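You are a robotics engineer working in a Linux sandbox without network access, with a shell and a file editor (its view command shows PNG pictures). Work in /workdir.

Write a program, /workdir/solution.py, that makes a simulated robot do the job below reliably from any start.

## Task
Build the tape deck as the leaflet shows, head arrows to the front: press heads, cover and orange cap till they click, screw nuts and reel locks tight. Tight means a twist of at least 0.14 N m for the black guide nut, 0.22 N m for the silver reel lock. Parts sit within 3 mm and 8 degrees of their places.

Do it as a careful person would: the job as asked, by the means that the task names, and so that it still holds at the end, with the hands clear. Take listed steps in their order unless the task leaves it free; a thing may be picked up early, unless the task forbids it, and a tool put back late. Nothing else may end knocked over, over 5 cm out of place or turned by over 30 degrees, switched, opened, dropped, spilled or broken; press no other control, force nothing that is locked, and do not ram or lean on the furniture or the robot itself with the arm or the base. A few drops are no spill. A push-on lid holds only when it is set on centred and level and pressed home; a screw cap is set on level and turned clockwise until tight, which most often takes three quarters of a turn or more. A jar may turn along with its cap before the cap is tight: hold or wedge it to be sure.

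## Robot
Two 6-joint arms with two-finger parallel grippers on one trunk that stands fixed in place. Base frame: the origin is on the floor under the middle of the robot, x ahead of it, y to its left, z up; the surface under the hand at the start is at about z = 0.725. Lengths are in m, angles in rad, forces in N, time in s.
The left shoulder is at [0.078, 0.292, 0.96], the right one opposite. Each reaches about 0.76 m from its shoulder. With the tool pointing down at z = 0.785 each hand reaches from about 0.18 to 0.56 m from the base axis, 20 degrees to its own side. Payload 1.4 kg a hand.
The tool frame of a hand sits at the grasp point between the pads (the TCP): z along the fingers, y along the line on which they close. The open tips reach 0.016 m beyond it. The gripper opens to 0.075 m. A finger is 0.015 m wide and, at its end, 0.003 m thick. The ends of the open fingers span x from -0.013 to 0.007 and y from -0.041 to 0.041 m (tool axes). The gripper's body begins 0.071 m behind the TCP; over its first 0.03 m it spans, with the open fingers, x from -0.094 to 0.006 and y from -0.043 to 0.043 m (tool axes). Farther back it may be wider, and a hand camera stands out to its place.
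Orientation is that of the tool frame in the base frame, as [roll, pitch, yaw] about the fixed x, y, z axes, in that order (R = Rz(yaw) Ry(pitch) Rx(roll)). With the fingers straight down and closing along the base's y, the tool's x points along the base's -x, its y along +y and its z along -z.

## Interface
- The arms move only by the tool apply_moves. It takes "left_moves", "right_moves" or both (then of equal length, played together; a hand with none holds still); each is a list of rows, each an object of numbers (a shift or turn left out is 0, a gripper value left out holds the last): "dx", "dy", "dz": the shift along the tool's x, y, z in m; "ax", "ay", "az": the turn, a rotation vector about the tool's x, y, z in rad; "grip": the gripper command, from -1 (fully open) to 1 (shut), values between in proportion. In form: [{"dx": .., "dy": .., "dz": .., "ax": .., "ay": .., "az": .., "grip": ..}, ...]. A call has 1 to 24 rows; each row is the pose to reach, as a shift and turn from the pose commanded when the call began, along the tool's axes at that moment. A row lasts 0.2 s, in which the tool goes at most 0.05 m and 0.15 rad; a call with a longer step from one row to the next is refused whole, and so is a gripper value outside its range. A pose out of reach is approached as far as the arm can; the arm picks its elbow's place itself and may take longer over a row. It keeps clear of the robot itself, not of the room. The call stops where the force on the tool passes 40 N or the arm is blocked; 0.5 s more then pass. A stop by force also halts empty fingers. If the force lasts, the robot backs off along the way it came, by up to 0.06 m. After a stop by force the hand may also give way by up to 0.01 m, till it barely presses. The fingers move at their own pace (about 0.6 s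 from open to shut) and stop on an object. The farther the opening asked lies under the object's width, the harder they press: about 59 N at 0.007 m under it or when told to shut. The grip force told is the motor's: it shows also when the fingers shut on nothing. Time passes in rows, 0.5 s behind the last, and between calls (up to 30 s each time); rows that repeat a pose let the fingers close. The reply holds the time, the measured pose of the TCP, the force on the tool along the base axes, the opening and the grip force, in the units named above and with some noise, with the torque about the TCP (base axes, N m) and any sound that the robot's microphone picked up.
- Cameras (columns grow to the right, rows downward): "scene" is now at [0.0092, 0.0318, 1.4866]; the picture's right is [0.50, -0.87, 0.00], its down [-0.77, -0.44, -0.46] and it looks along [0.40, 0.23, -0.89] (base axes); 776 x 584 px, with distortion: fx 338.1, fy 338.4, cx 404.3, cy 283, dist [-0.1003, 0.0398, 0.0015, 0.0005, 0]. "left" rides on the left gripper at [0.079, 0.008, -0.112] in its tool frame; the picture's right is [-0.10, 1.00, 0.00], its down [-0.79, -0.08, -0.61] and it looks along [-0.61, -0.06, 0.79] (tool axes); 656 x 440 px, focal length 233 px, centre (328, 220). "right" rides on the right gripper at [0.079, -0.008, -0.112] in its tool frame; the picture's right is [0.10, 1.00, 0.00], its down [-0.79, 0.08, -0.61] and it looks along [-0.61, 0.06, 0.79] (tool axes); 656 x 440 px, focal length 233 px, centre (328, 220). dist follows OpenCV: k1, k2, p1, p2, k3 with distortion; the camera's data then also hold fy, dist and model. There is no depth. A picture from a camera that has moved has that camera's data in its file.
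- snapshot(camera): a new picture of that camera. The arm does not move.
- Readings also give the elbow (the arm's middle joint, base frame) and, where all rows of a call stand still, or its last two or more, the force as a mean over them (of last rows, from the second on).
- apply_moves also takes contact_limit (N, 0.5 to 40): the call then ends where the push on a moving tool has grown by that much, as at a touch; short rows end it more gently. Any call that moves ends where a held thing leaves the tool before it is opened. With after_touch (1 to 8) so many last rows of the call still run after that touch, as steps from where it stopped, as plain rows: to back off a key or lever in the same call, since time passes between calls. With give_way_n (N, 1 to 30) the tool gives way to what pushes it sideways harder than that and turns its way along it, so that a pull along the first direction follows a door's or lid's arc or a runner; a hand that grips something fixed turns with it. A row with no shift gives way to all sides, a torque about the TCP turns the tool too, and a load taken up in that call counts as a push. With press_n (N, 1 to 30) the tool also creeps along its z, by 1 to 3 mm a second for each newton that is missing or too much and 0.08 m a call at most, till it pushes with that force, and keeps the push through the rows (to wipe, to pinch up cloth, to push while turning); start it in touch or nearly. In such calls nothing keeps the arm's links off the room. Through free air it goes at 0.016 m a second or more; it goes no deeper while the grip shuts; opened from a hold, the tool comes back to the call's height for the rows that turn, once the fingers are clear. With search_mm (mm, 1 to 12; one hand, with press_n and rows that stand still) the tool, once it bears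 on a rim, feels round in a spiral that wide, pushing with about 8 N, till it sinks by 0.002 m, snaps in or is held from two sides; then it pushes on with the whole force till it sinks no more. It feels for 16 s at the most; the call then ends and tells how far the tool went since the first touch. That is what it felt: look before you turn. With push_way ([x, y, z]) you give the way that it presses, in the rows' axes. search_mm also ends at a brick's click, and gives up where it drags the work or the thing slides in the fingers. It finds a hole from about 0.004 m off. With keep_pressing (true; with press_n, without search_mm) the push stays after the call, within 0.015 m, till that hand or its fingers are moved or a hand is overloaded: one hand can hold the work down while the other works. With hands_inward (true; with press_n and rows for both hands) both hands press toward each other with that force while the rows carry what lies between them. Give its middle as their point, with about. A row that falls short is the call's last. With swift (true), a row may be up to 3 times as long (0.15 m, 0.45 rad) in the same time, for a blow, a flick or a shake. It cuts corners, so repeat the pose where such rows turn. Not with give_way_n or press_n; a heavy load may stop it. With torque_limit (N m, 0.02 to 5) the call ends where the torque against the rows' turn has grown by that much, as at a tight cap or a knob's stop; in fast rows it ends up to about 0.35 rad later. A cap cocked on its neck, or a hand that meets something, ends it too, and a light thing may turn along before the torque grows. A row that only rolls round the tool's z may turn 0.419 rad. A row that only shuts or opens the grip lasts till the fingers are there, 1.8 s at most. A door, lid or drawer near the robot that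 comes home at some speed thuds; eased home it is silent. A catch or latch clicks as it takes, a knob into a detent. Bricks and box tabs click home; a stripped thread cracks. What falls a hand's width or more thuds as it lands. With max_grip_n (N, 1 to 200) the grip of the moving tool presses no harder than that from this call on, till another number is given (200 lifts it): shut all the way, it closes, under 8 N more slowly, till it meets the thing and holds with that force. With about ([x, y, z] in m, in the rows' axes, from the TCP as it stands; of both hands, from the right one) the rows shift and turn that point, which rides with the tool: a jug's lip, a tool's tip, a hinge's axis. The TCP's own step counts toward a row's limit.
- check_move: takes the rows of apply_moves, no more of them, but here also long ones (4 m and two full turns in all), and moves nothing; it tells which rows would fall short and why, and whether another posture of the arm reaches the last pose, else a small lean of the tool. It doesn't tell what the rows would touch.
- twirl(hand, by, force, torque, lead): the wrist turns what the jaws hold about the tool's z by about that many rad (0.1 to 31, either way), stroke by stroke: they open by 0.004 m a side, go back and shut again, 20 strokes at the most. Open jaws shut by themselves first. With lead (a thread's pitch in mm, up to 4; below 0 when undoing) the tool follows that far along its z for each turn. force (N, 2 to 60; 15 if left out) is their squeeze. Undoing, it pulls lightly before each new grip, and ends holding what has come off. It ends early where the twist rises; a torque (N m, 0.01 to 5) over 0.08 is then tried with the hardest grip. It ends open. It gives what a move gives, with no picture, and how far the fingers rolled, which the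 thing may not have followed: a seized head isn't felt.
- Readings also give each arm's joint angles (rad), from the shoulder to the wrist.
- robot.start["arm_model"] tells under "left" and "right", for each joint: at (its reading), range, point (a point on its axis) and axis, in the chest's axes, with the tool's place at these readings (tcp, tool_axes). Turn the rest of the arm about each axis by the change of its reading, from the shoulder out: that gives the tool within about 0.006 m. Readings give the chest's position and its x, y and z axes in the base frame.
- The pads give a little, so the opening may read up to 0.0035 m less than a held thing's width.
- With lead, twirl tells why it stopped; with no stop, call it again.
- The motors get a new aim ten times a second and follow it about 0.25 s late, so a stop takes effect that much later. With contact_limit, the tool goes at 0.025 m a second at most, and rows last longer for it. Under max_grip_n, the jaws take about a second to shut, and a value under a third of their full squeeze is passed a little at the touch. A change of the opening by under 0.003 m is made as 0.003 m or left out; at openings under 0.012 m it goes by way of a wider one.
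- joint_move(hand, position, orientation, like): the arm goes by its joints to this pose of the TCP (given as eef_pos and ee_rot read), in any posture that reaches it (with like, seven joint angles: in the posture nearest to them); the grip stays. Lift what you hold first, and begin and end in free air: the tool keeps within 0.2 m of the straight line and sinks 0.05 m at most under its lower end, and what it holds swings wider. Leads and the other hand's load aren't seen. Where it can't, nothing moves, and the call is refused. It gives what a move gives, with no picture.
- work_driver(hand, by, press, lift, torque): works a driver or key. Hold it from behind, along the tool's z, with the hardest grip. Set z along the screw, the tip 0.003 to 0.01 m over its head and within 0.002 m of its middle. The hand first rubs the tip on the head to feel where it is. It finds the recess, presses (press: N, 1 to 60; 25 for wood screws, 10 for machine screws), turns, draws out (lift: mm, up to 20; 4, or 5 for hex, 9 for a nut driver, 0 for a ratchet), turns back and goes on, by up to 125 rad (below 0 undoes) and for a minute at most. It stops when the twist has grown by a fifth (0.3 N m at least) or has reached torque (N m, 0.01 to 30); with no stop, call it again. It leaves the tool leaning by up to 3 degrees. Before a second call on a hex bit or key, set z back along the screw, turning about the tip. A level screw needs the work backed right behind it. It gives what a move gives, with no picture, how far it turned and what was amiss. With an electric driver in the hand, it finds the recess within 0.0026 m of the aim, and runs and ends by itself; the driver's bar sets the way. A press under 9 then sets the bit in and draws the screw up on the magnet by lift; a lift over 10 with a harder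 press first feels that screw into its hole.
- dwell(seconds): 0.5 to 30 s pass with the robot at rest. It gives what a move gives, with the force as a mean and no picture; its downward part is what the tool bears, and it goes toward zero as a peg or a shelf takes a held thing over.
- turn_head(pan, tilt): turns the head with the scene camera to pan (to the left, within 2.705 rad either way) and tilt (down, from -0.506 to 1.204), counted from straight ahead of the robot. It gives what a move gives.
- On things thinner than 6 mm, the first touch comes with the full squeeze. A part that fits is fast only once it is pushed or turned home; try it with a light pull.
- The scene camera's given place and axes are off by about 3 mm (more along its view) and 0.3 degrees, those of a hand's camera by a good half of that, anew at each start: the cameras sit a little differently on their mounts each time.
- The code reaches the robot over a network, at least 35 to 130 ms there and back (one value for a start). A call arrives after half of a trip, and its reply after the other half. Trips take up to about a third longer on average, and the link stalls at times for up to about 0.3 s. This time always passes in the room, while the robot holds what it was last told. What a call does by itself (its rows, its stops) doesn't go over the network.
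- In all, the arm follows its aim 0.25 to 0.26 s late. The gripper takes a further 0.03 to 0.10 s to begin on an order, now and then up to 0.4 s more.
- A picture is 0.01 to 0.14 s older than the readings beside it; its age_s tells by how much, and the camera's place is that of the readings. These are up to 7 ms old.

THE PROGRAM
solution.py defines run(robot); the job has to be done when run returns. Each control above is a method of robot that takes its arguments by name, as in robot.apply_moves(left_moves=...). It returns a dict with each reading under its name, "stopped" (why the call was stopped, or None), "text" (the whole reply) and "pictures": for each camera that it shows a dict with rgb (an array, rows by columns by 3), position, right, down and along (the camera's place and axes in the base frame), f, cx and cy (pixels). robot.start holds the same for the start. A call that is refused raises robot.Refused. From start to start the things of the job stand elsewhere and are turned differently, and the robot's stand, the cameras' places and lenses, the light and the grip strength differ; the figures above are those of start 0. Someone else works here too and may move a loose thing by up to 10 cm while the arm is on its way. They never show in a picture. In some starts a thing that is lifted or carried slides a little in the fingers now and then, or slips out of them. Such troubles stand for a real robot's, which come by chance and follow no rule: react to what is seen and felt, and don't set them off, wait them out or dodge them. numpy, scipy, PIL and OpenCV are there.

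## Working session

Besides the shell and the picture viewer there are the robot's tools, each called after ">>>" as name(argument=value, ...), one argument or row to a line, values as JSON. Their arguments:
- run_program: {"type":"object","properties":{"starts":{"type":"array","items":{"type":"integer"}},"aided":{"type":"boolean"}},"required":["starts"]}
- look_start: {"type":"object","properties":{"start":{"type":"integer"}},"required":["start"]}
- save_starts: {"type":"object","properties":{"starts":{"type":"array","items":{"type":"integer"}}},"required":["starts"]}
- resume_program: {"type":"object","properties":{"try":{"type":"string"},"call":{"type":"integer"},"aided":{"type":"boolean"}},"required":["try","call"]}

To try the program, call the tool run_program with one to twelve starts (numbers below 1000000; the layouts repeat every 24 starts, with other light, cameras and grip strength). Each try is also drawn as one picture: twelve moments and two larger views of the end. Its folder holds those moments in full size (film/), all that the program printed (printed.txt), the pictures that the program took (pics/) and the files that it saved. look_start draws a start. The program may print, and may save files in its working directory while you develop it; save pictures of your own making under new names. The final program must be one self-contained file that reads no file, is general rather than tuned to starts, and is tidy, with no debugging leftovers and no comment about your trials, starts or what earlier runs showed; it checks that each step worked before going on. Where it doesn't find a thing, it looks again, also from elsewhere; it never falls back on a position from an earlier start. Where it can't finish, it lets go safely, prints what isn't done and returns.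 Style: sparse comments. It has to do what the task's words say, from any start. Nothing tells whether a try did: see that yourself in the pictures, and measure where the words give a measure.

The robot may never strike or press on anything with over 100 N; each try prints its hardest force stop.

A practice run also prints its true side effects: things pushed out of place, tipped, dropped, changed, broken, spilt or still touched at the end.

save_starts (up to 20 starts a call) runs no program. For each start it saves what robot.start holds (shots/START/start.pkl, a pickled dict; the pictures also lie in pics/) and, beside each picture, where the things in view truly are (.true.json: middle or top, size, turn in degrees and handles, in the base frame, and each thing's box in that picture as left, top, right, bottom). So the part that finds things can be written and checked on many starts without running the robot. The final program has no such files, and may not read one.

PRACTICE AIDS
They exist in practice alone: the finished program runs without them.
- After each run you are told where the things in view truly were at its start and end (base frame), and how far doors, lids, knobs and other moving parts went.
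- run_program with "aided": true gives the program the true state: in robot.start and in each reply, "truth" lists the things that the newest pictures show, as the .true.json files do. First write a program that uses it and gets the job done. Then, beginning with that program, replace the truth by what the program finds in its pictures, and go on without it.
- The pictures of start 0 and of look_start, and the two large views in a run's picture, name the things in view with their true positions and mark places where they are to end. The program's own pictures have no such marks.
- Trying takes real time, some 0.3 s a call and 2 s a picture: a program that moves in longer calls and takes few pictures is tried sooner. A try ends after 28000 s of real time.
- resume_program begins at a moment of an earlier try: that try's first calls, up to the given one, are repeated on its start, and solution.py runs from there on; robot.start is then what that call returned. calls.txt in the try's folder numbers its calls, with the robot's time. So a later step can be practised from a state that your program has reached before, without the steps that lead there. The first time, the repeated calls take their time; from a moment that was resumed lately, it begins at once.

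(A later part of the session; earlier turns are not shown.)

```bash
cd /workdir; cat src/30_vision.py src/35_search.py
```

```text
# ---------------------------------------------------------------- vision

def lens_pose(picture):
    axes = np.column_stack([picture[k] for k in ("right", "down", "along")])
    return frame(np.array(picture["position"]) * 1e3, Rotation.from_matrix(axes).as_rotvec())


class View:
    """A picture without distortion, and the camera's pose."""

    def __init__(self, picture, pose=None, gain=1.):
        self.f = picture["f"]
        self.centre = np.array([picture["cx"], picture["cy"]]) - .5
        self.rgb = np.float32(picture["rgb"])
        if np.any(picture.get("dist", 0)):
            lens = np.array([[self.f, 0, self.centre[0]], [0, self.f, self.centre[1]], [0, 0, 1]])
            real = lens.copy()
            real[1, 1] = picture.get("fy", self.f)
            self.rgb = cv2.undistort(self.rgb, real, np.array(picture["dist"]), None, lens)
        self.pose = lens_pose(picture) if pose is None else pose
        self.gain = gain

    def moved(self, pose):
        view = copy.copy(self)
        view.pose = pose
        return view

    @cached_property
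    def light(self):
        return np.log(cv2.GaussianBlur(np.float32(self.rgb * self.gain), (0, 0), .6) + 12)

    @cached_property
    def paints(self):
        """For each paint, how well each pixel agrees with it."""
        u, v = -np.diff(self.light, axis=2).transpose(2, 0, 1)
        odds = np.array([-((u - a) ** 2 + (v - b) ** 2) / (2 * .06 ** 2) for a, b in HUES.values()])
        odds = np.exp(odds - odds.max(0))
        paints = dict(zip(HUES, odds / odds.sum(0)))
        level = self.light.mean(2)
        glare, white = np.clip((self.rgb[..., 1:] - (225, 205)) / 15, 0, 1).transpose(2, 0, 1).astype(np.float32)
        neutral = paints["grey"] + paints["slate"]
        steel = np.maximum(paints["grey"] + np.clip(level - 4, .7, 1) * paints["slate"], glare * white)
        paints.update(black=neutral * np.clip((5.05 - level) / .65, .25, 1), grey=steel * (1 - .3 * glare),
                      steel=steel * np.clip((level - 3.5) / .9, 0, 1), brass=np.maximum(paints["brass"], .7 * glare),
                      slate=paints["slate"] + .3 * paints["grey"], red=paints["red"] + paints["pink"],
                      ground=np.maximum(sum(paints[name] for name in ("board", "green", "wood", "brown")), glare),
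                      plain=.4 + .6 * np.exp(-(self.slopes ** 2).sum((2, 3)) / .07 ** 2))
        return paints

    @cached_property
    def slopes(self):
        light = cv2.GaussianBlur(self.light, (0, 0), .9)
        return np.stack(np.gradient(light, axis=(1, 0)), 2)

    def project(self, T, points):
        """Pixels and camera coordinates of points given in the frame T."""
        A = inv(self.pose) @ T
        local = np.asarray(points, float) @ A[..., :3, :3].swapaxes(-1, -2) + (A[:, None, :3, 3] if A.ndim > 2 else A[:3, 3])
        return local[..., :2] / np.maximum(local[..., 2:], 5) * self.f + self.centre, local

    def sample(self, pixels, image=None, how=cv2.INTER_CUBIC):
        pixels = np.float32(pixels)
        return cv2.remap(self.rgb if image is None else image, pixels[..., 0], pixels[..., 1], how,
                         borderMode=cv2.BORDER_REPLICATE)

    def shows(self, T, points, blockers):
        pixels, local = self.project(T, points)
        inside = (local[:, 2] > 20) & (pixels > 4).all(1) & (pixels < np.array(self.rgb.shape[1::-1]) - 5).all(1)
        inside[inside] = ~blockers.hides(self.pose[:3, 3], put(T, points[inside]), 1.5)
        return inside

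    def visible_edges(self, shape, T, blockers):
        eye = put(inv(T), self.pose[:3, 3])
        edges = shape.seen_from(eye)
        edges = edges[self.shows(T, edges[:, :3], blockers)]
        return edges[~shape.solids.hides(eye, edges[:, :3], -.35)]

    def pick(self, image, poses, points):
        column, row = np.rint(self.project(poses, points)[0]).astype(int).T
        return image[row.T.clip(0, image.shape[0] - 1), column.T.clip(0, image.shape[1] - 1)]

    def normals(self, edges, T):
        at, along, out = (self.project(T, edges[:, :3] + .1 * way)[0] for way in (0, edges[:, 3:6], edges[:, 6:9]))
        along = (along - at) / (norm(along - at)[:, None] + 1e-12)
        normal = along[:, ::-1] * (1, -1)
        return at, along, normal * np.sign(((out - at) * normal).sum(1))[:, None]

    def rate(self, shape, poses, blockers):
        """How well the paints, and how well the edges, of the shape show at each of some nearby poses."""
        T = poses[len(poses) // 2]
        eye = put(inv(T), self.pose[:3, 3])
        eye, paint, count = eye / norm(eye), np.ones(len(poses)), 0
        for name, face in shape.faces.items():
            facing = face[:, 3:] @ eye
            rise = (2 * facing[:, None] * face[:, 3:] - eye) @ T[2, :3]
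            face = face[(facing > .2) & (rise * MIRRORS[name] > .2) if name in MIRRORS else facing > .45, :3]
            if len(face):
                face = face[self.shows(T, face, blockers)]
                count += 1
                paint *= self.pick(self.paints[name], poses, face).mean(1) + .02 if len(face) > 2 else .1
        edges = self.visible_edges(shape, T, blockers)
        if len(edges) < 12:
            return paint * 0, paint * 0
        _, along, normal = self.normals(edges, T)
        slopes = self.pick(self.slopes, poses, edges[:, :3])
        across, stray = (np.einsum("pnic,ni->pnc", slopes, way) for way in (normal, along))
        tint = edges[:, 9:12]
        response = np.where(tint.any(1), -(across * tint).sum(2), norm(across) / 1.7) - norm(stray) / 1.7
        weight = edges[:, 12] ** -2
        return paint ** (1 / max(count, 1)), np.tanh(np.maximum(response, 0) / .045) @ weight / weight.sum()

    def score(self, shape, poses, blockers):
        paint, edges = self.rate(shape, poses, blockers)
        return paint ** .7 * edges ** 1.3

    def match_edges(self, edges, T, reach):
        """For each edge point: the pixel where the picture has that edge, its normal, and a weight."""
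        at, along, normal = self.normals(edges, T)
        steps = np.arange(-reach - 2, reach + 2.1, .5)
        across = at[:, None] + steps[:, None] * normal[:, None]
        profile = sum(self.sample(across + k * along[:, None]) for k in (-.8, 0, .8)) / 3
        slope = 2 * gaussian_filter1d(profile, 1.4, axis=1, order=1)
        tint = edges[:, None, 9:12]
        response = np.where(tint.any(2), -(slope * tint).sum(2), norm(slope) / 1.7)
        best = (response * np.exp(-.5 * (steps / reach) ** 2))[:, 3:-3].argmax(1) + 3
        before, peak, after = (response[np.arange(len(best)), best + k] for k in (-1, 0, 1))
        fine = np.clip(.5 * (before - after) / np.minimum(before - 2 * peak + after, -1e-6), -1, 1)
        found = (peak > 1.5) & (np.abs(steps[best]) < reach)
        spread = edges[:, 12] * np.hypot(1, 6 / np.maximum(peak, 1))
        return edges[:, :3], at + normal * (steps[best] + fine / 2)[:, None], normal, found / spread ** 2

    def match_words(self, words, T):
        matches = []
        for x, y, a, b in words:
            patch = np.stack(np.meshgrid(np.arange(x - a, x + a + .1, .5), np.arange(y - b, y + b + .1, .5), PAINT), -1)
            patch = patch[:, :, 0]
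            light = self.sample(self.project(T, patch)[0]) @ BRIGHT
            ink = np.maximum(light - 1.15 * np.percentile(light, 30, axis=0).mean(), 0)
            if ink.max() > 15:
                pixel = self.project(T, (patch * ink[..., None]).sum((0, 1)) / ink.sum())[0]
                matches.append(([(x, y, PAINT)] * 2, [pixel] * 2, np.eye(2), [6., 6.]))
        return matches

    def fit(self, shape, prior, doubt, blockers, reaches=(6, 4, 3, 2), start=None):
        """Pulls the shape's pose onto the picture's edges; doubt is the prior pose's covariance."""
        T = prior if start is None else start
        firmness = np.linalg.inv(doubt)
        for k, reach in enumerate(reaches):
            if k % 2 == 0:
                edges = self.visible_edges(shape, T, blockers)
                words = [(x, y, a, b) for x, y, a, b in shape.words if self.shows(
                    T, corners((x - a, x, x + a), (y - b, y + b), [PAINT]), blockers + shape.solids.at(lift(T, -3))).all()]
            if len(edges) < 8:
                return Fit(prior, doubt, 0, 0)
            matches = [self.match_edges(edges, T, reach)] + self.match_words(words, T)
            points, pixels, normals, trust = (np.concatenate(column) for column in zip(*matches))
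            for _ in range(3):
                at, local = self.project(T, points)
                depth = np.maximum(local[:, 2], 5)
                pull = np.c_[normals, -(normals * local[:, :2]).sum(1) / depth] * (self.f / depth)[:, None]
                pull = pull @ self.pose[:3, :3].T
                jacobian = np.c_[pull, np.cross(points @ T[:3, :3].T, pull)]
                miss = ((at - pixels) * normals).sum(1)
                weighted = jacobian.T * (trust / (1 + (4 * miss / reach) ** 2))
                information = weighted @ jacobian + firmness
                T = nudge(T, -np.linalg.solve(information, weighted @ miss + firmness @ twist(prior, T)))
        hits = int(((trust > 0) & (np.abs(miss) < .8)).sum())
        return Fit(T, np.linalg.inv(information), hits, hits / len(miss))


class Fit:
    def __init__(self, pose, doubt, hits, share):
        self.pose, self.doubt, self.hits, self.share = pose, doubt, hits, share


def spread(shift, turn, heading=0.):
    """Covariance of a pose, from its deviations (mm and degrees) along the heading, across it and upwards."""
    axes = np.kron(np.eye(2), spin(heading)[:3, :3])
    return axes @ np.diag(np.r_[np.broadcast_to(shift, 3), np.broadcast_to(turn, 3) * DEG] ** 2) @ axes.T



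# ---------------------------------------------------------------- finding things

class Part:
    def __init__(self, kind, pose, score=1.):
        self.kind, self.pose, self.score = kind, pose, score

    @property
    def centre(self):
        return put(self.pose, self.kind.middle)

    @cached_property
    def solids(self):
        return self.kind.shape.solids.at(self.pose)

    @property
    def low(self):
        return self.solids.points[:, 2].min()

    @property
    def high(self):
        return self.solids.points[:, 2].max()

    @property
    def upright(self):
        return tilt_of(self.pose) < 10 * DEG

    @property
    def level(self):
        """Whether one of its axes stands plumb."""
        return np.abs(self.pose[2, :3]).max() > np.cos(2.5 * DEG)

    @property
    def merit(self):
        """A large part outranks the small one that a detail of it resembles."""
        return self.score + .02 * min(self.kind.radius, 20)

    def width(self, tool):
        """What it measures between the fingers."""
        share, widths = np.abs(tool[:3, 1] @ self.pose[:3, :3]), self.kind.widths
        return widths[share.argmax()] if self.kind.turns else norm(share[:2]) * widths[0] + share[2] * widths[2]

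    def overlaps(self, other):
        """Whether they cannot both be there; a large part may have fallen across another."""
        across = self.kind is not other.kind and any(a.kind.large and (b.kind.large or not a.upright)
                                                     for a, b in ((self, other), (other, self)))
        return (norm(self.centre - other.centre) < self.kind.radius + other.kind.radius
                and any(a.kind.bulk.distance(put(inv(a.pose), b.centre[None])) < (not across) * b.kind.size.min() / 3
                        for a, b in ((self, other), (other, self))))


def resting(kind, turn, at):
    """The pose in which the part, turned like this, rests with its middle over a point of the ground."""
    T = turn @ frame(-kind.middle)
    return frame(at - put(T, kind.shape.solids.points)[:, 2].min() * UP) @ T


def shifted(T, shifts):
    poses = np.tile(T, (len(shifts), 1, 1))
    poses[:, :3, 3] += shifts
    return poses


def square(reach, step):
    offsets = np.arange(-(reach // step), reach // step + 1) * step
    return corners(offsets, offsets, [0])


def flatness(view, point):
    """0 if the camera looks down on the point, up to 1 if it looks so flatly that heights pass for distances."""
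    ray = view.pose[:3, 3] - point
    return np.clip(1 - ray[2] / norm(ray) / .5, 0, 1)


def recognise(view, kind, at, reach, blockers, turns):
    """The best match for a part that rests near this point in one of these ways."""
    ray = at - view.pose[:3, 3]
    shifts = square(reach, max(1.4, reach / 8, 1.4 * norm(ray) / view.f))
    stretch = (kind.size[0] / kind.size[1]) ** np.array([.5, -.5, 0]) if kind.large else 1
    guesses = []
    for turn in turns:
        offsets = put(spin(yaw_of(turn) if kind.large else 0), shifts * stretch)
        offsets[:, 2] = .8 * flatness(view, at) * offsets @ ray / norm(ray)
        poses = shifted(resting(kind, turn, at), offsets)
        scores = view.score(kind.shape, poses, blockers)
        guesses.append(Part(kind, poses[scores.argmax()], scores.max()))
    guesses.sort(key=lambda part: -part.score)
    parts = [refine(view, part, blockers) for part in guesses[:8] if part.score > max(.12, .6 * guesses[0].score)]
    if not parts:
        return Part(kind, frame(at), 0)
    part = weigh(view, max(parts, key=lambda part: part.score), at[2], blockers)
    return rocked(view, part, at[2], blockers) if kind.large and part.score > .2 and not part.upright else part


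def rocked(view, part, ground, blockers):
    """The best match round one for a large part, which may be propped up in any way."""
    turns = [(roll, 0, 0) for roll in (0, -20, -10, 10, 20)] + [(0, slope, 0) for slope in (-10, -5, 5, 10)]
    shifts = corners(*[np.arange(-3, 4) * norm(part.centre - view.pose[:3, 3]) / 100] * 3)
    for _ in range(2):
        parts = [part]
        for turn in turns:
            poses = shifted(swing(part.pose, part.centre, part.pose[:3, :3] @ turn * DEG), shifts)
            guess = Part(part.kind, poses[view.score(part.kind.shape, poses, blockers).argmax()])
            parts.append(weigh(view, refine(view, guess, blockers), ground, blockers))
        part = max(parts, key=lambda part: part.score * (1 + .08 * part.level))
    return part


def follow(view, part, blockers):
    """A large part near where it was seen before, however much of it is hidden now."""
    return refine(view, rocked(view, Part(part.kind, part.pose, 0), part.low, blockers), blockers)


def propped(view, cover, blockers):
    """A cover that seems to stand may lean on something: then a fit that starts askew stays so, and is better."""
    top, axis = put(cover.pose, 2 * COVER.middle), cover.pose[:3, 0]
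    parts = [Part(COVER, swing(cover.pose, top, roll * DEG * axis)) for roll in (-22, 22)]
    parts = [weigh(view, refine(view, refine(view, part, blockers), blockers), cover.low, blockers) for part in parts]
    return max([cover] + [part for part in parts if not part.upright], key=lambda part: part.score)


def weigh(view, part, ground, blockers):
    """A match counts for less if it does not stand out from the ground, or is large and sunk in or mostly hidden."""
    score, large = part.score, part.kind.large
    if ground < BOARD_Z + 5:
        score *= min(1, isolation(view, part, blockers) + .12) ** (.5 if part.upright else 1 if large else 2)
    if large and not part.upright:
        score *= min(1, view.shows(np.eye(4), part.solids.points, blockers).mean() + .12)
        score /= 1 + (max(ground - part.low - 3, 0) / 20) ** 2
    return Part(part.kind, part.pose, score)


def isolation(view, part, blockers):
    """The share of bare ground just outside the part's outline; where a known thing shows there, that counts by half."""
    points = part.solids.points
    rim = points[ConvexHull(view.project(np.eye(4), points)[0], qhull_options="QJ").vertices]
    rim = np.vstack([rim, (rim + np.roll(rim, 1, 0)) / 2])
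    rim = rim + 3 * (rim - part.centre) / norm(rim - part.centre)[:, None]
    beyond = rim + .2 * part.kind.large * (rim - view.pose[:3, 3])
    return np.where(view.shows(np.eye(4), beyond, blockers), view.pick(view.paints["ground"], np.eye(4), rim), .5).mean()


def transparency(view, part, deck, blockers):
    """How well those edges of the deck show that the part would hide."""
    behind, edges = Shape(), view.visible_edges(DECK, deck, blockers)
    behind.edges = edges[part.solids.hides(view.pose[:3, 3], put(deck, edges[:, :3]), 1.5)]
    return view.rate(behind, shifted(deck, square(1, 1)), Solids())[1].max()


def refine(view, part, blockers, raised=0., play=12):
    """The match near a guess for a part that rests so much higher than the guess, and is turned by up to play degrees."""
    kind, start = part.kind, part.pose
    leaning = not part.level if kind.large else 15 * DEG < tilt_of(start) % (np.pi / 2) < 75 * DEG
    if kind.large and not leaning:
        start = swing(start, part.centre, np.cross(start[:3, :3] @ start[2, :3].round(), UP))
    turn = (play, play, 12) if leaning else (.4, .4, .01 if kind.turns is None and part.upright else 12)
    doubt = spread((5, 5, 4 if leaning else .5 + kind.radius / 40 + 4 * flatness(view, part.centre)), turn)
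    reaches = (7, 5, 3, 2, 2, 2) if kind.large else (4, 3, 2, 2)
    pose = view.fit(kind.shape, lift(start, raised), doubt, blockers, reaches, start).pose
    return Part(kind, pose, view.score(kind.shape, pose[None], blockers)[0])


def likely_spots(view, kind, floor, blockers, by_colour):
    """The points of a grid (3 mm apart) over which the part's paints, or else any edges, stand out; best first."""
    paints = [paint for paint, face in kind.shape.faces.items()
              if paint not in ("plain", "ground") and face[:, 2].max() > kind.size[2] - 1]
    image = sum(view.paints[paint] for paint in paints) if by_colour else (1 - view.paints["plain"]) / .6
    chance = view.pick(image, np.eye(4), floor + (1.7 if by_colour else 1) * kind.middle)
    size = min(kind.size[0] / 2, 30) / 3
    chance = cv2.GaussianBlur(chance, (0, 0), .6 * size) - cv2.GaussianBlur(chance, (0, 0), 1.6 * size)
    if not by_colour:
        ring = np.abs(norm(np.indices((61, 61)).T - 30) - (kind.size.max() / 2 + 10) / 3) < 1
        chance *= cv2.filter2D(view.pick(view.paints["ground"], np.eye(4), floor), -1, ring / ring.sum()) ** 2
    peaks = (chance == cv2.dilate(chance, np.ones((int(size) * 2 + 1,) * 2))) & (chance > .08)
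    spots = floor[peaks][np.argsort(-chance[peaks])]
    near = norm(spots - view.pose[:3, 3]) < 380 + 2 * kind.radius
    return spots[near & view.shows(np.eye(4), spots + 2 * kind.middle, blockers)]


def plan_view(height, step):
    return np.stack(np.meshgrid(np.arange(190, 800, step), np.arange(-800, 800, step), height), -1)[:, :, 0].astype(float)


def find_deck(view, shape):
    """The deck in the scene camera's picture."""
    grid = plan_view(DECK_Z, 5)
    slate = view.pick(view.paints["slate"] + view.paints["grey"], np.eye(4), grid)
    near_board = cv2.blur(view.pick(view.paints["board"], np.eye(4), grid), (40, 120))
    chance = cv2.blur(slate.clip(0, 1), (46, 46)) * np.sqrt(near_board.clip(0))
    centre, guesses = grid.reshape(-1, 3)[chance.argmax()], []
    for yaw in np.arange(0, 360, 5) * DEG:
        poses = shifted(spin(yaw, centre), square(90, 7.5))
        paint, edges = view.rate(shape, poses, Solids())
        guesses.append(((paint * (edges + .3)).max(), poses[(paint * (edges + .3)).argmax()]))
    fits = [view.fit(shape, T, spread((15, 15, 2), (.4, .4, 5)), Solids(), (6, 4, 3, 2, 2, 2))
            for _, T in sorted(guesses, key=lambda guess: -guess[0])[:10]]
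    best = max(fits, key=lambda fit: fit.hits)
    return best.pose if best.share >= .45 else None


def lock_on(view, shape, deck, doubt, blockers):
    """The deck in the picture of a camera that may look some degrees aside from where it is thought to."""
    angles = np.arange(-8, 8.1, 1) * DEG
    poses = np.array([swing(deck, view.pose[:3, 3], turn) for turn in corners(angles, angles, angles)])
    paint, edges = view.rate(shape, poses, blockers)
    fits = [view.fit(shape, deck, doubt, blockers, (10, 6, 4, 3, 2, 2), poses[k])
            for k in np.argsort(-paint * (edges + .3))[:12:2]]
    return max(fits, key=lambda fit: fit.hits)


def find_board(view, deck):
    grid = plan_view(BOARD_Z, 4)
    green = view.pick(view.paints["board"] - view.paints["wood"] / 2, np.eye(4), grid)
    green = cv2.blur(green, (75, 175), borderType=cv2.BORDER_CONSTANT) * (norm(grid - deck[:3, 3]) < 200)
    if green.max() < .1:
        return None
    centre = grid.reshape(-1, 3)[green.argmax()]
    return view.fit(BOARD, frame(centre), spread((15, 15, 1), (.2, .2, 3)), DECK.solids.at(deck), (8, 5, 3, 2)).pose
```

```bash
cd /workdir; cat src/40_arm.py src/45_plan.py
```

```text
# ---------------------------------------------------------------- arm

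DOWN = frame(turn=(0, np.pi, 0))
LINKS = np.array([(0, 0, 0), (20, 0, 0), (0, 0, 264), (245, 0, 60), (0, 0, -74), (0, 0, 0)], float)
AXES = np.eye(3)[[2, 1, 1, 1, 0, 2]]
WRIST = np.array([-44, 0, -166.3])
LOWEST = np.array([-2.5, -1.5, -1.33, -3.1, -1.5, -2.06])
HIGHEST = np.array([2.5, 2.05, 1.48, -.035, 1.5, 2.06])
STIFFNESS = np.array([80, 80, 80, 10, 10, 10]) * 1e3
FRICTION = np.array([.2, .45, .6, .45, .3, .2]) * DEG  # how far a joint lags before it slides
FLEX = np.array([.1, .17, .08, .09, .09, .09])  # give beyond the motor, for each unit of lag under load
HAND_WEIGHT, HAND_LEVER = 6.4, 100.
SHAKE = np.array([.2, .24, -.4, .4, .4, .4]) * DEG
RUN_UP = 2 * FRICTION + np.array([.35, .6, .6, .6, .5, .5]) * DEG


def tool_turn(heading, pitch):
    """Fingers down, then leaning towards the heading; they close across it."""
    return spin(heading) @ frame(turn=(0, -pitch, 0)) @ DOWN


def heading_of(tool):
    return np.arctan2(-tool[0, 1], tool[1, 1])


def pitch_of(tool):
    return np.arcsin(tool[:3, 2] @ spin(heading_of(tool))[:3, 0])


def backed(tool, distance):
    """The tool raised by so much between the planes of its pads."""
    way = UP - tool[2, 1] * tool[:3, 1]
    return frame(distance * way / norm(way)) @ tool


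def clear_of_body(tool, opening):
    hand = gripper(opening) + CAMERA_BOX
    while hand.at(tool).clearance(BODY) < 0:
        tool = frame((10, 0, 0)) @ tool
    return tool


class Linkage:
    def __init__(self, side):
        self.base = np.array([60., 300. if side == "left" else -300., 960.])

    def joints(self, q):
        T, frames = frame(self.base), []
        for link, axis, angle in zip(LINKS, AXES, q):
            T = T @ frame(link, axis * angle)
            frames.append(T)
        return frames

    def forward(self, q):
        return self.joints(q)[-1] @ frame(WRIST) @ DOWN

    def jacobian(self, q, point):
        frames = np.array(self.joints(q))
        axes = np.einsum("nij,nj->ni", frames[:, :3, :3], AXES)
        return np.c_[np.cross(axes, point - frames[:, :3, 3]), axes].T

    def angles(self, T):
        R = T[:3, :3] @ DOWN[:3, :3]
        wrist = T[:3, 3] - R @ WRIST - self.base
        turn = np.arctan2(wrist[1], wrist[0])
        R = spin(-turn)[:3, :3] @ R
        pitch = np.arctan2(R[0, 2], R[2, 2])
        out = norm(wrist[:2]) - LINKS[1, 0] - LINKS[4, 2] * np.sin(pitch)
        up = wrist[2] - LINKS[4, 2] * np.cos(pitch)
        upper, fore = norm(LINKS[2:4])
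        bend = np.arccos(np.clip((out ** 2 + up ** 2 - upper ** 2 - fore ** 2) / (2 * upper * fore), -1, 1))
        shoulder = np.arctan2(out, up) - np.arctan2(fore * np.sin(bend), upper + fore * np.cos(bend))
        elbow = bend - np.arctan2(LINKS[3, 0], LINKS[3, 2])
        return np.array([turn, shoulder, elbow, pitch - shoulder - elbow, -np.arcsin(R[1, 2]),
                         np.arctan2(R[1, 0], R[1, 1])])


def leeway(q):
    """How far the joints are from their limits; a straight elbow counts sooner."""
    return min((q - LOWEST - (0, 0, .25, 0, 0, 0)).min(), (HIGHEST - q).min())


def sag(q):
    """How far the joints give under the hand's weight."""
    angles = np.cumsum(q[1:4])
    reach = LINKS[2:5, 0] * np.cos(angles) + (LINKS[2:5, 2] - (0, 0, HAND_LEVER)) * np.sin(angles)
    levers = np.r_[0, np.cumsum(reach[::-1])[::-1], -HAND_LEVER * np.sin(q[4]) * np.cos(angles[2]), 0]
    return HAND_WEIGHT * levers * FLEX / STIFFNESS


def carried(T, point):
    """How the point shifts and turns with a shift and turn along the axes of the frame T."""
    R = T[:3, :3]
    return np.block([[R, np.cross(R.T, point - T[:3, 3]).T], [np.zeros((3, 3)), R]])


class Calibration:
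    """Kalman filter for what lies between the motors' readings and the hand's true pose, reckoned from the deck."""
    OFFSET, PLAY, BASE, MOUNT = (slice(k, k + 6) for k in range(0, 24, 6))
    PLAY_SIZE = np.array([.15, .08, .08, .13, .14, .14]) * DEG

    def __init__(self, linkage, mount):
        self.linkage, self.mount = linkage, mount
        self.deck, self.base = np.eye(4), np.eye(4)
        self.x = np.zeros(24)
        self.forget()

    def forget(self):
        self.P = np.diag(np.r_[np.array([1.2, 1.2, 1.2, 2.5, 2.5, 2.5]) * DEG, self.PLAY_SIZE,
                               [7] * 3, np.array([.3, 1, .2]) * DEG, 1.3, 1.3, 2, [.2 * DEG] * 3] ** 2)

    def error(self, q):
        return self.x[self.OFFSET] + self.x[self.PLAY] + sag(q)

    def tool(self, q):
        return self.base @ self.linkage.forward(q + self.error(q))

    def lens(self):
        return self.mount @ frame(*self.x[self.MOUNT].reshape(2, 3))

    def camera(self, q):
        return self.tool(q) @ self.lens()

    def reading(self, T):
        q = self.linkage.angles(inv(self.base) @ T)
        return q - self.error(q)

    def moved(self, travel):
        keep = np.ones(24)
        keep[self.PLAY] = np.exp(-norm(travel) / .3)
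        keep[6] *= np.exp(-abs(travel[0]) / .02)
        self.x *= keep
        self.P *= np.outer(keep, keep)
        self.P[self.PLAY, self.PLAY] += np.diag(self.PLAY_SIZE ** 2 * (1 - keep[self.PLAY] ** 2))

    def sensitivity(self, q, point):
        """How a point that rides with the camera shifts and turns with each unknown."""
        joints = self.linkage.jacobian(q + self.error(q), put(inv(self.base), point))
        return np.c_[joints, joints, carried(frame(self.linkage.base), point), carried(self.camera(q), point)]

    def doubt(self, q):
        H = self.sensitivity(q, self.deck[:3, 3])
        return H @ self.P @ H.T + spread(.1, .02)

    def correct(self, change):
        self.x += change
        self.base = frame(self.x[self.BASE][:3]) @ swing(np.eye(4), self.linkage.base, self.x[self.BASE][3:])

    def saw(self, q, fit):
        doubt = self.doubt(q)
        gain = self.P @ self.sensitivity(q, self.deck[:3, 3]).T @ np.linalg.inv(doubt)
        self.P -= gain @ (doubt - fit.doubt) @ gain.T
        self.correct(-gain @ twist(self.deck, fit.pose))

    def touched(self, q, point, height):
        row = self.sensitivity(q, point)[2]
        row[self.MOUNT] = 0
        gain = self.P @ row / (row @ self.P @ row + .3 ** 2)
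        self.P -= np.outer(gain, row @ self.P)
        self.correct(gain * (height - point[2]))


class Arm:
    """Moves are queued as joint readings, and sent by go()."""

    def __init__(self, robot, side):
        self.robot, self.side = robot, side
        self.linkage = Linkage(side)
        self.aim = self.read_pose(robot.start)
        self.q = self.last = self.linkage.angles(self.aim)
        self.calibration = Calibration(self.linkage, inv(self.aim) @ lens_pose(robot.start["pictures"][side]))
        self.rows, self.heard, self.gain = [], "", 1.
        self.lead, self.glides = None, 0
        self.adrift = False  # a stop leaves the robot's own aim known only roughly
        self.read(robot.start)
        self.goal, self.jaws = self.pose, self.opening

    def read_pose(self, reply):
        turn = Rotation.from_euler("xyz", reply[self.side + "_ee_rot"])
        return frame(np.array(reply[self.side + "_eef_pos"]) * 1e3, turn.as_rotvec())

    def sense(self, T):
        q = self.linkage.angles(T)
        lag = self.linkage.angles(self.aim) - q
        q = q - FLEX * (lag - lag.clip(-FRICTION, FRICTION))
        self.calibration.moved(q - self.q)
        self.q = q

    def read(self, reply):
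        """Takes in a reply; tells why its move ended early, if it did."""
        stopped = reply.get("stopped") or next((key for key in reply if "out of reach" in key), None)
        if stopped:
            self.aim, self.adrift = self.read_pose(reply), True
        self.sense(self.read_pose(reply))
        self.opening, self.posture = reply[self.side + "_finger_gap"] * 1e3, list(reply[self.side + "_joint angles"])
        self.force = np.array(reply[self.side + "_contact_force"])
        self.torque = np.array(reply[self.side + "_ft_torque"])
        self.heard += str(reply.get("heard") or "")
        return stopped

    @property
    def pose(self):
        return self.calibration.tool(self.q)

    def bearing(self, point):
        return np.arctan2(*(point - self.linkage.base)[1::-1])

    def turn_to(self, heading):
        """The turn from the hand's heading to this one, the way round that the wrist can go."""
        ahead = self.bearing(self.goal[:3, 3])
        return wrap(heading - ahead) - wrap(heading_of(self.goal) - ahead)

    def solve(self, T):
        """Joint readings for the pose; the tool leans outwards as far as it must."""
        axis = spin(self.bearing(T[:3, 3]))[:3, 1]
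        for lean in np.arange(0, 70, 1.) * DEG:
            q = self.calibration.reading(swing(T, T[:3, 3], -lean * axis))
            if leeway(q) > 0:
                return q
        raise Setback("a pose is out of reach")

    def queue(self, q):
        self.last = np.clip(q, LOWEST + (0, 0, .06, 0, 0, 0), HIGHEST - .005)
        self.rows.append((self.last, self.jaws))

    def cancel(self):
        self.rows, self.last, self.goal = [], self.linkage.angles(self.aim), self.pose

    def wait(self, rows=1):
        for _ in range(rows):
            self.queue(self.last)

    def fingers(self, opening):
        self.jaws = opening
        self.wait()

    def shake(self):
        """A dying wiggle, which leaves the joints in the middle of their friction."""
        q = self.last
        for share in (1, -1, .7, -.5, .3, 0):
            self.queue(q + share * SHAKE)

    def settle(self):
        """In free air, after a stop: tells the robot its aim afresh."""
        if self.adrift and not self.go():
            aim = self.linkage.forward(self.last)
            try:
                reply = self.robot.joint_move(hand=self.side, position=(aim[:3, 3] / 1e3).tolist(), like=self.posture,
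                                              orientation=Rotation.from_matrix(aim[:3, :3]).as_euler("xyz").tolist())
            except self.robot.Refused:
                return
            self.aim, self.adrift = aim, False
            self.read(reply)

    def line(self, T, pace=30):
        step = twist(self.goal, T)
        n = int(max(norm(step[:3]) / pace, norm(step[3:]) / .13)) + 1
        for k in range(1, n + 1):
            self.queue(self.solve(nudge(self.goal, step * k / n)))
        self.goal = T

    def glide(self, T):
        """Comes down to the pose with a run-up, so that each joint lags as it did before and as it will further down."""
        q = self.solve(T)
        way = q - self.solve(lift(T, -8))
        way = np.where(way < -1e-6, -1, 1) * np.maximum(np.abs(way), RUN_UP)
        if self.lead is None:
            self.lead = -np.sign(way) * FRICTION
        for share in (1, 1, .6, .3, .1, 0, 0):
            self.queue(q + self.lead + share * way)
        self.goal = T

    def learn(self):
        """After a glide through free air: notes how far the aim has to lead the joints."""
        self.goal, self.glides = self.pose, self.glides + 1
        self.lead = self.lead + (self.last - self.q - self.lead) / min(self.glides, 3)

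    def sink(self, depth, pace, way=lift):
        """Goes on down after a glide."""
        for step in np.linspace(0, depth, int(abs(depth) / pace) + 2)[1:]:
            self.queue(self.solve(way(self.goal, -step)) + self.lead)
        self.goal = way(self.goal, -depth)
        self.wait()

    def arc(self, centre, turn, pace):
        n = int(norm(turn) / pace) + 1
        for k in range(1, n + 1):
            self.queue(self.solve(swing(self.goal, centre, turn * k / n)))
        self.goal = swing(self.goal, centre, turn)

    def rise(self, height):
        if self.goal[2, 3] < height - 1:
            self.line(lift(self.goal, height - self.goal[2, 3]))

    def travel(self, T, height):
        """Up to the height, across by the joints, and down to the pose."""
        self.lead, self.glides = None, 0
        self.rise(height)
        self.settle()
        end = lift(T, max(0, height - T[2, 3]))
        a, b = self.last, self.solve(end)
        n = int(max(np.abs(b - a).max() / .125, norm(twist(self.goal, end)[3:]) / .125,
                    norm(end[:3, 3] - self.goal[:3, 3]) / 40)) + 1
        for k in range(1, n + 1):
            A = self.calibration.tool(a + (b - a) * k / n)
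            self.queue(self.solve(clear_of_body(lift(A, max(0, height - A[2, 3])), self.jaws)))
        self.goal = end
        self.line(T)

    def press(self, point, force):
        """Bears straight down on the point with this force (N), and eases off again."""
        give = force * (1 + FLEX) * self.linkage.jacobian(self.q, point)[2] / STIFFNESS
        for share in (.3, .6, .85, 1, 1, 1, .7, .4, .2, .05):
            self.queue(self.q - share * give)
        self.goal = self.pose

    def go(self, **options):
        """Sends the queued rows; tells why the arm stopped early, if it did."""
        pending, self.rows = self.rows, []
        limit = np.array([50, .15]) * (3 if options.get("swift") else 1)
        while pending:
            rows, origin, before = [], inv(self.aim), np.zeros(6)
            while pending and len(rows) < 24:
                q, jaws = pending[0]
                T = self.linkage.forward(q)
                if (norm(twist(self.aim, T).reshape(2, 3)) > .95 * limit).any():
                    pending.insert(0, ((self.linkage.angles(self.aim) + q) / 2, jaws))
                    continue
                row = twist(np.eye(4), origin @ T)
                if (norm((row - before).reshape(2, 3)) > .99 * limit).any():
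                    break
                pending.pop(0)
                self.aim, before = T, row
                rows.append(dict(zip(("dx", "dy", "dz", "ax", "ay", "az"), (row / ([1e3] * 3 + [1] * 3)).tolist()),
                                 grip=float(np.clip(1 - jaws / 37.5, -1, 1))))
            stopped = self.read(self.robot.apply_moves(**{self.side + "_moves": rows}, **options))
            if stopped:
                self.last, self.goal = self.q, self.pose
                return stopped

    def park(self):
        self.rise(940)
        self.queue(np.array([1.3 if self.side == "left" else -1.3, -.2, 0, -.5, 0, 0]))
        self.goal = self.calibration.tool(self.last)

    def snapshot(self):
        picture = self.robot.snapshot(camera=self.side)["pictures"][self.side]
        self.sense(lens_pose(picture) @ inv(self.calibration.mount))
        return View(picture, self.calibration.camera(self.q), self.gain)


# ---------------------------------------------------------------- planning

CRUISE = 880.  # the TCP's height on its way
ABOVE = 45.  # how far above its grip the hand looks at a part
HEADINGS = np.arange(0, 360, 15) * DEG
PITCHES = np.arange(-45, 51, 5) * DEG
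SLACKS = 0, 3, 6  # by how much the hand may come nearer to things if there is no other way


def grasp(centre, low, heading, pitch):
    """The tool aims at the centre, with the lowest corner of its fingertips at the height low."""
    depth = (centre[2] - low - 7.5 * abs(np.sin(pitch))) / np.cos(pitch)
    return frame(centre) @ tool_turn(heading, pitch) @ frame((0, 0, depth - 16))


def grasp_axis(low, heading, pitch):
    """A grasp of something that stands on the origin."""
    return grasp((low + 6 * np.cos(pitch) + 7.5 * abs(np.sin(pitch))) * UP, low, heading, pitch)


def cover_grips(side, *pitches):
    """The tool in the cover's frame: across its width from the top or from below, or pinching a long edge."""
    ways = [(heading, pitch * DEG) for heading in (0, np.pi) for pitch in pitches or range(-40, 51, 10)]
    if side == "edge":
        return [rolled(-90) @ grasp(np.array([along, -22, 16]), 8, *way) for along in (0, -15, 15) for way in ways]
    return [grasp_axis(COVER.tips, *way) if side == "top" else rolled(180) @ grasp_axis(-26.5, *way) for way in ways]


class Hold:
    """A pose of the tool, how wide its fingers are to open there, and how awkward that is."""

    def __init__(self, pose=None, opening=0., cost=np.inf):
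        self.pose, self.opening, self.cost = pose, opening, cost


class Planner:
    """Chooses holds that the arm reaches with room to spare, and from which its camera sees the work."""

    def __init__(self, place, things, part):
        self.arm, self.view, self.rig, self.deck = place.arm, place.view, place.rig, place.deck
        self.ground, self.failed = place.ground(), place.failed
        self.things, self.part, self.slack = things, part, 0

    def strain(self, T, rise=30.):
        q, lifted = (self.arm.calibration.reading(lift(T, height)) for height in (0, rise))
        room = min(leeway(q), leeway(lifted) + .06)
        return 3 / room + 4 * abs(q[5]) + 10 * abs(q[4]) + 3 * norm(q - self.arm.q) if room > .06 else np.inf

    def risk(self, T, opening):
        hand = (gripper(opening) + CAMERA_BOX).at(T)
        gaps = np.array([hand.at(frame(4 * UP)).clearance(self.ground), hand.clearance(self.things) + self.slack])
        return (40 / gaps).sum() if gaps.min() > 1.5 else np.inf

    def seen(self, T, points, blockers):
        return self.view.moved(T @ self.arm.calibration.lens()).shows(np.eye(4), points, blockers)

    def part_unseen(self, T):
        part, above = self.part, lift(T, ABOVE)
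        ray = part.centre - put(above, self.arm.calibration.lens()[:3, 3])
        endwise = part.kind is COVER and abs(ray @ part.pose[:3, 0]) > .98 * norm(ray)
        points = part.centre + part.kind.size.min() / 3 * circle(6)
        return 60 * max(endwise, (~self.seen(above, points, self.things)).mean())

    def drawback(self, T):
        """What speaks against taking the part from here: a poor view, or that it has failed before."""
        steps = [twist(T, other) for other in self.failed]
        return self.part_unseen(T) + 50 * sum(norm(step[:3]) < 25 and norm(step[3:]) < .35 for step in steps)

    def vantage(self, T):
        """From where to look at the part before taking it with the tool at T, if that is known; None if out of reach."""
        if T is not None and self.part_unseen(T) <= 15:
            return lift(T, ABOVE)
        turn = tool_turn(self.arm.bearing(self.part.centre), 0) if T is None else T
        over = frame((*self.part.centre[:2], max(self.part.centre[2], self.part.high - 14)))
        poses = [over @ tool_turn(heading, pitch) for heading in HEADINGS for pitch in PITCHES]
        costs = [self.strain(A, ABOVE) for A in poses]
        costs = [cost + 5 * self.part_unseen(A) + self.risk(lift(A, ABOVE), 40) + 20 * norm(twist(turn, A)[3:])
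                 if cost < np.inf else cost for cost, A in zip(costs, poses)]
        return lift(poses[np.argmin(costs)], ABOVE) if min(costs) < np.inf else None

    def deck_unseen(self, step, T):
        points, T = put(self.deck, self.rig.edges[::4, :3]), lift(T, 20)
        blockers = gripper(25).at(T) + step.kind.shape.solids.at(lift(self.deck @ step.seat, step.pin))
        return 600 / (self.seen(T, points[norm(points - T[:3, 3]) < 200], blockers).sum() + 5)

    def hindrance(self, step, T):
        """What speaks against setting a part on from here: a poor view, or no room to start a thread."""
        turned = [swing(T, put(self.deck, step.seat[:3, 3]), -turn * UP) for turn in (.5, 1, 1.5) if step.fixing == "screw"]
        return self.deck_unseen(step, T) + 25 * sum(self.strain(A, 0) + self.risk(A, step.kind.size[0]) > 80 for A in turned)

    def best(self, poses, width, objection=None):
        best = Hold()
        for strain, T in sorted(((self.strain(T), T) for T in poses), key=lambda pair: pair[0]):
            if strain >= best.cost - 15:
                break
            strain += objection(T) if objection else 0
            for margin in (18, 12, 7):
                if strain + 120 / margin < best.cost - 8:
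                    cost = strain + 120 / margin + self.risk(T, width + margin)
                    if cost < best.cost:
                        best = Hold(T, width + margin, cost)
        return best

    def direct(self, step):
        """Holds that take the upright part and set it on its place."""
        kind, seat = step.kind, self.deck @ step.seat
        turns = [spin(turn) for turn in kind.turns or HEADINGS]
        sides = {0: 0}
        if kind.turns == [0]:
            sides = {90: 0, -90: 0, 0: 25, 180: 25}
        shifts = {(0, 0, 0): 0, (0, 0, 4): 20, (3.5, 0, 7): 80}
        grips = [(abs(pitch) / DEG + sides[side] + shifts[shift], spin(side * DEG) @ frame(shift) @ grasp_axis(kind.tips, 0, pitch))
                 for pitch in PITCHES[PITCHES > -.3] for shift in shifts for side in sides
                 if kind.tips + shift[2] < kind.size[2] - 3]
        best = np.inf, None, None
        for extra, grip in sorted(grips, key=lambda pair: pair[0]):
            if extra + 60 < best[0]:
                width = self.part.width(self.part.pose @ grip)
                take = self.best([self.part.pose @ turn @ grip for turn in turns], width, self.drawback)
                if extra + take.cost + 30 < best[0]:
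                    place = self.best([seat @ turn @ grip for turn in turns], width, partial(self.hindrance, step))
                    if extra + take.cost + place.cost < best[0]:
                        best = extra + take.cost + place.cost, take, place
        return best[1:]

    def free_spots(self):
        """Poses on the table where a part can be set down."""
        spots = corners((245, 295), np.arange(-300, 301, 50), [TABLE_Z]) + self.arm.linkage.base * (0, 1, 0)
        room = np.array([self.things.distance(spot[None] + 12 * UP) for spot in spots])
        return [spin(heading, spot) for spot in spots[room > min(75, .8 * room.max())] for heading in HEADINGS[::2]]

    def free_spot(self, pitch, width):
        grip = grasp_axis(2, 0, np.clip(pitch, *PITCHES[[0, -1]]))
        return self.best([spot @ grip for spot in self.free_spots()], width)

    def transfer(self, grips, targets):
        """The best holds that take the cover with one of the grips and set it down in one of the poses."""
        best, options = (np.inf, None, None), []
        leans = {0, 3.3 * self.slack * DEG, -3.3 * self.slack * DEG}  # the squeeze turns it by so much
        for grip in grips:
            width = self.part.width(self.part.pose @ grip)
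            takes = [self.part.pose @ spin(turn) @ swing(grip, put(grip, 8 * UP), (lean, 0, 0))
                     for turn in COVER.turns for lean in leans]
            takes = [T for T in takes if T[2, 2] < -.5 and abs(T[2, 1]) < .87]
            options.append((self.best(takes, width, self.drawback), grip, width))
        for take, grip, width in sorted(options, key=lambda option: option[0].cost):
            if take.cost + 25 < best[0]:
                place = self.best([T for T in np.reshape(targets, (-1, 4, 4)) @ grip if T[2, 2] < -.4], width)
                if take.cost + place.cost < best[0]:
                    best = take.cost + place.cost, take, place
        return best[1:]

    def lodgings(self, turn, onward):
        """Poses for the cover on the table, turned like this (in degrees), from which one of the onward grips takes it."""
        poses = np.array(self.free_spots()) @ resting(COVER, frame(turn=np.array(turn) * DEG), np.zeros(3))
        return [T for T in poses if self.best([A for A in T @ onward if A[2, 2] < -.6], 38).cost < 45]

    def turn_cover(self):
        """A fallen cover is stood on its end, and from there on its legs; else it is brought out into the open."""
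        ends = [T for tip in (92.5, -92.5) for T in self.lodgings((0, tip, 0), cover_grips("top", 40, 50))]
        tilt, last = tilt_of(self.part.pose) / DEG, self.slack == SLACKS[-1]
        edges = cover_grips("edge") if tilt < 135 else []
        ways = [(cover_grips("below") + edges, ends),
                (cover_grips("below"), self.lodgings((180, 0, 0), cover_grips("below", 40))),
                (edges, self.lodgings((48, 0, 0), cover_grips("edge", 40)))]
        upright = cover_grips("top"), self.lodgings((0, 0, 0), cover_grips("top", 20))
        if abs(self.part.pose[2, 0]) > .8 or tilt < 38:
            ways = [upright] + ways * last
        elif last:
            ways += [(cover_grips("edge"), ends), upright]
        return next((holds for holds in (self.transfer(*way) for way in ways) if holds[0]), (None, None))

    def by_table(self):
        """Holds that take the part and set it down on the table, more upright than it was."""
        part, axis = self.part, self.part.pose[:3, 2]
        tilt = tilt_of(part.pose)
        if np.sin(tilt) > .3:
            headings = np.arctan2(axis[1], axis[0]) + HEADINGS[::6]
        else:
            headings = yaw_of(part.pose) + HEADINGS[::6 if part.kind.turns else 1]
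        wanted = np.pi / 2 if tilt > 150 * DEG else 0
        toppling = np.arctan2(*part.kind.size[[0, 2]])
        spots = [self.free_spot(pitch, part.kind.size[0]) for pitch in PITCHES]
        best = np.inf, None, None
        for heading in headings:
            for pitch in PITCHES:
                for raised in (0, 4, 8):
                    low = max(part.low + 1.5, part.centre[2] - 13) + raised
                    T = grasp(part.centre + max(0, low + 8 - part.centre[2]) * UP, low, heading, pitch)
                    tilts = np.array([tilt_of(tool_turn(0, then) @ inv(T) @ part.pose) for then in PITCHES])
                    misses = np.minimum(tilts, np.pi - tilts) if part.kind.reversible else np.abs(tilts - wanted)
                    costs = 300 * np.minimum(misses / toppling, 1) ** 2 + [spot.cost for spot in spots] + 8 * raised
                    if costs.min() + 25 < best[0] and part.width(T) < 55 and low < part.centre[2] + 3:
                        take = self.best([T], part.width(T), self.drawback)
                        if costs.min() + take.cost < best[0]:
                            best = costs.min() + take.cost, take, spots[costs.argmin()]
        return best[1:]

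    def holds(self, step):
        """Where to take the part, where to put it, and whether that is its place; None if there is no way."""
        part, tilt = self.part, tilt_of(self.part.pose) / DEG
        for self.slack in SLACKS:
            take, place = self.direct(step) if tilt < (38 if part.kind.large else 10) else (None, None)
            if take and part.upright and self.seen(take.pose, part.centre[None], self.things).all():
                return take, place, True
            if take:
                return take, self.free_spot(pitch_of(inv(part.pose) @ take.pose), part.width(take.pose)), False
            if part.kind is COVER or not part.kind.large:
                take, place = self.turn_cover() if part.kind is COVER else self.by_table()
            if take:
                return take, place, False

    def overlook(self, step):
        """From where to look at a step's place."""
        seat = self.deck @ step.seat
        rim = put(seat, step.kind.size[1] / 2 * circle(8) + step.kind.middle)
        poses = [frame(seat[:3, 3]) @ grasp_axis(step.kind.tips + height, heading, pitch) for height in (ABOVE, 2 * ABOVE)
                 for heading in HEADINGS[::2] for pitch in PITCHES[PITCHES >= 0][::2]]
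        return self.best(poses, step.kind.size[:2].min(), lambda T: self.deck_unseen(step, T) + .2 * (T[2, 3] - seat[2, 3])
                         + 80 * (~self.seen(T, rim, self.things)).mean())

    def free_headings(self, foot, low, pitch, opening):
        """The longest run of headings, counter-clockwise, through which the hand can turn about an upright axis."""
        runs = [[]]
        for heading in self.arm.bearing(foot) + np.arange(-130, 131, 10) * DEG:
            T = frame(foot) @ grasp_axis(low, heading, pitch)
            if self.strain(T, 0) + self.risk(T, opening) < 80:
                runs[-1].append(heading)
            else:
                runs.append([])
        return max(runs, key=len)

    def lookouts(self, middle):
        for point in corners((250, 360, 470, 580), middle[1] + np.arange(-450, 451, 75), [CRUISE]):
            for turn in (-1.2, -.6, 0, .6, 1.2):
                for pitch in (0, .25, .5, .7):
                    T = frame(point) @ tool_turn(self.arm.bearing(point) + turn, pitch)
                    if self.strain(T, 0) + self.risk(T, 75) < 45:
                        yield T
                        break
```

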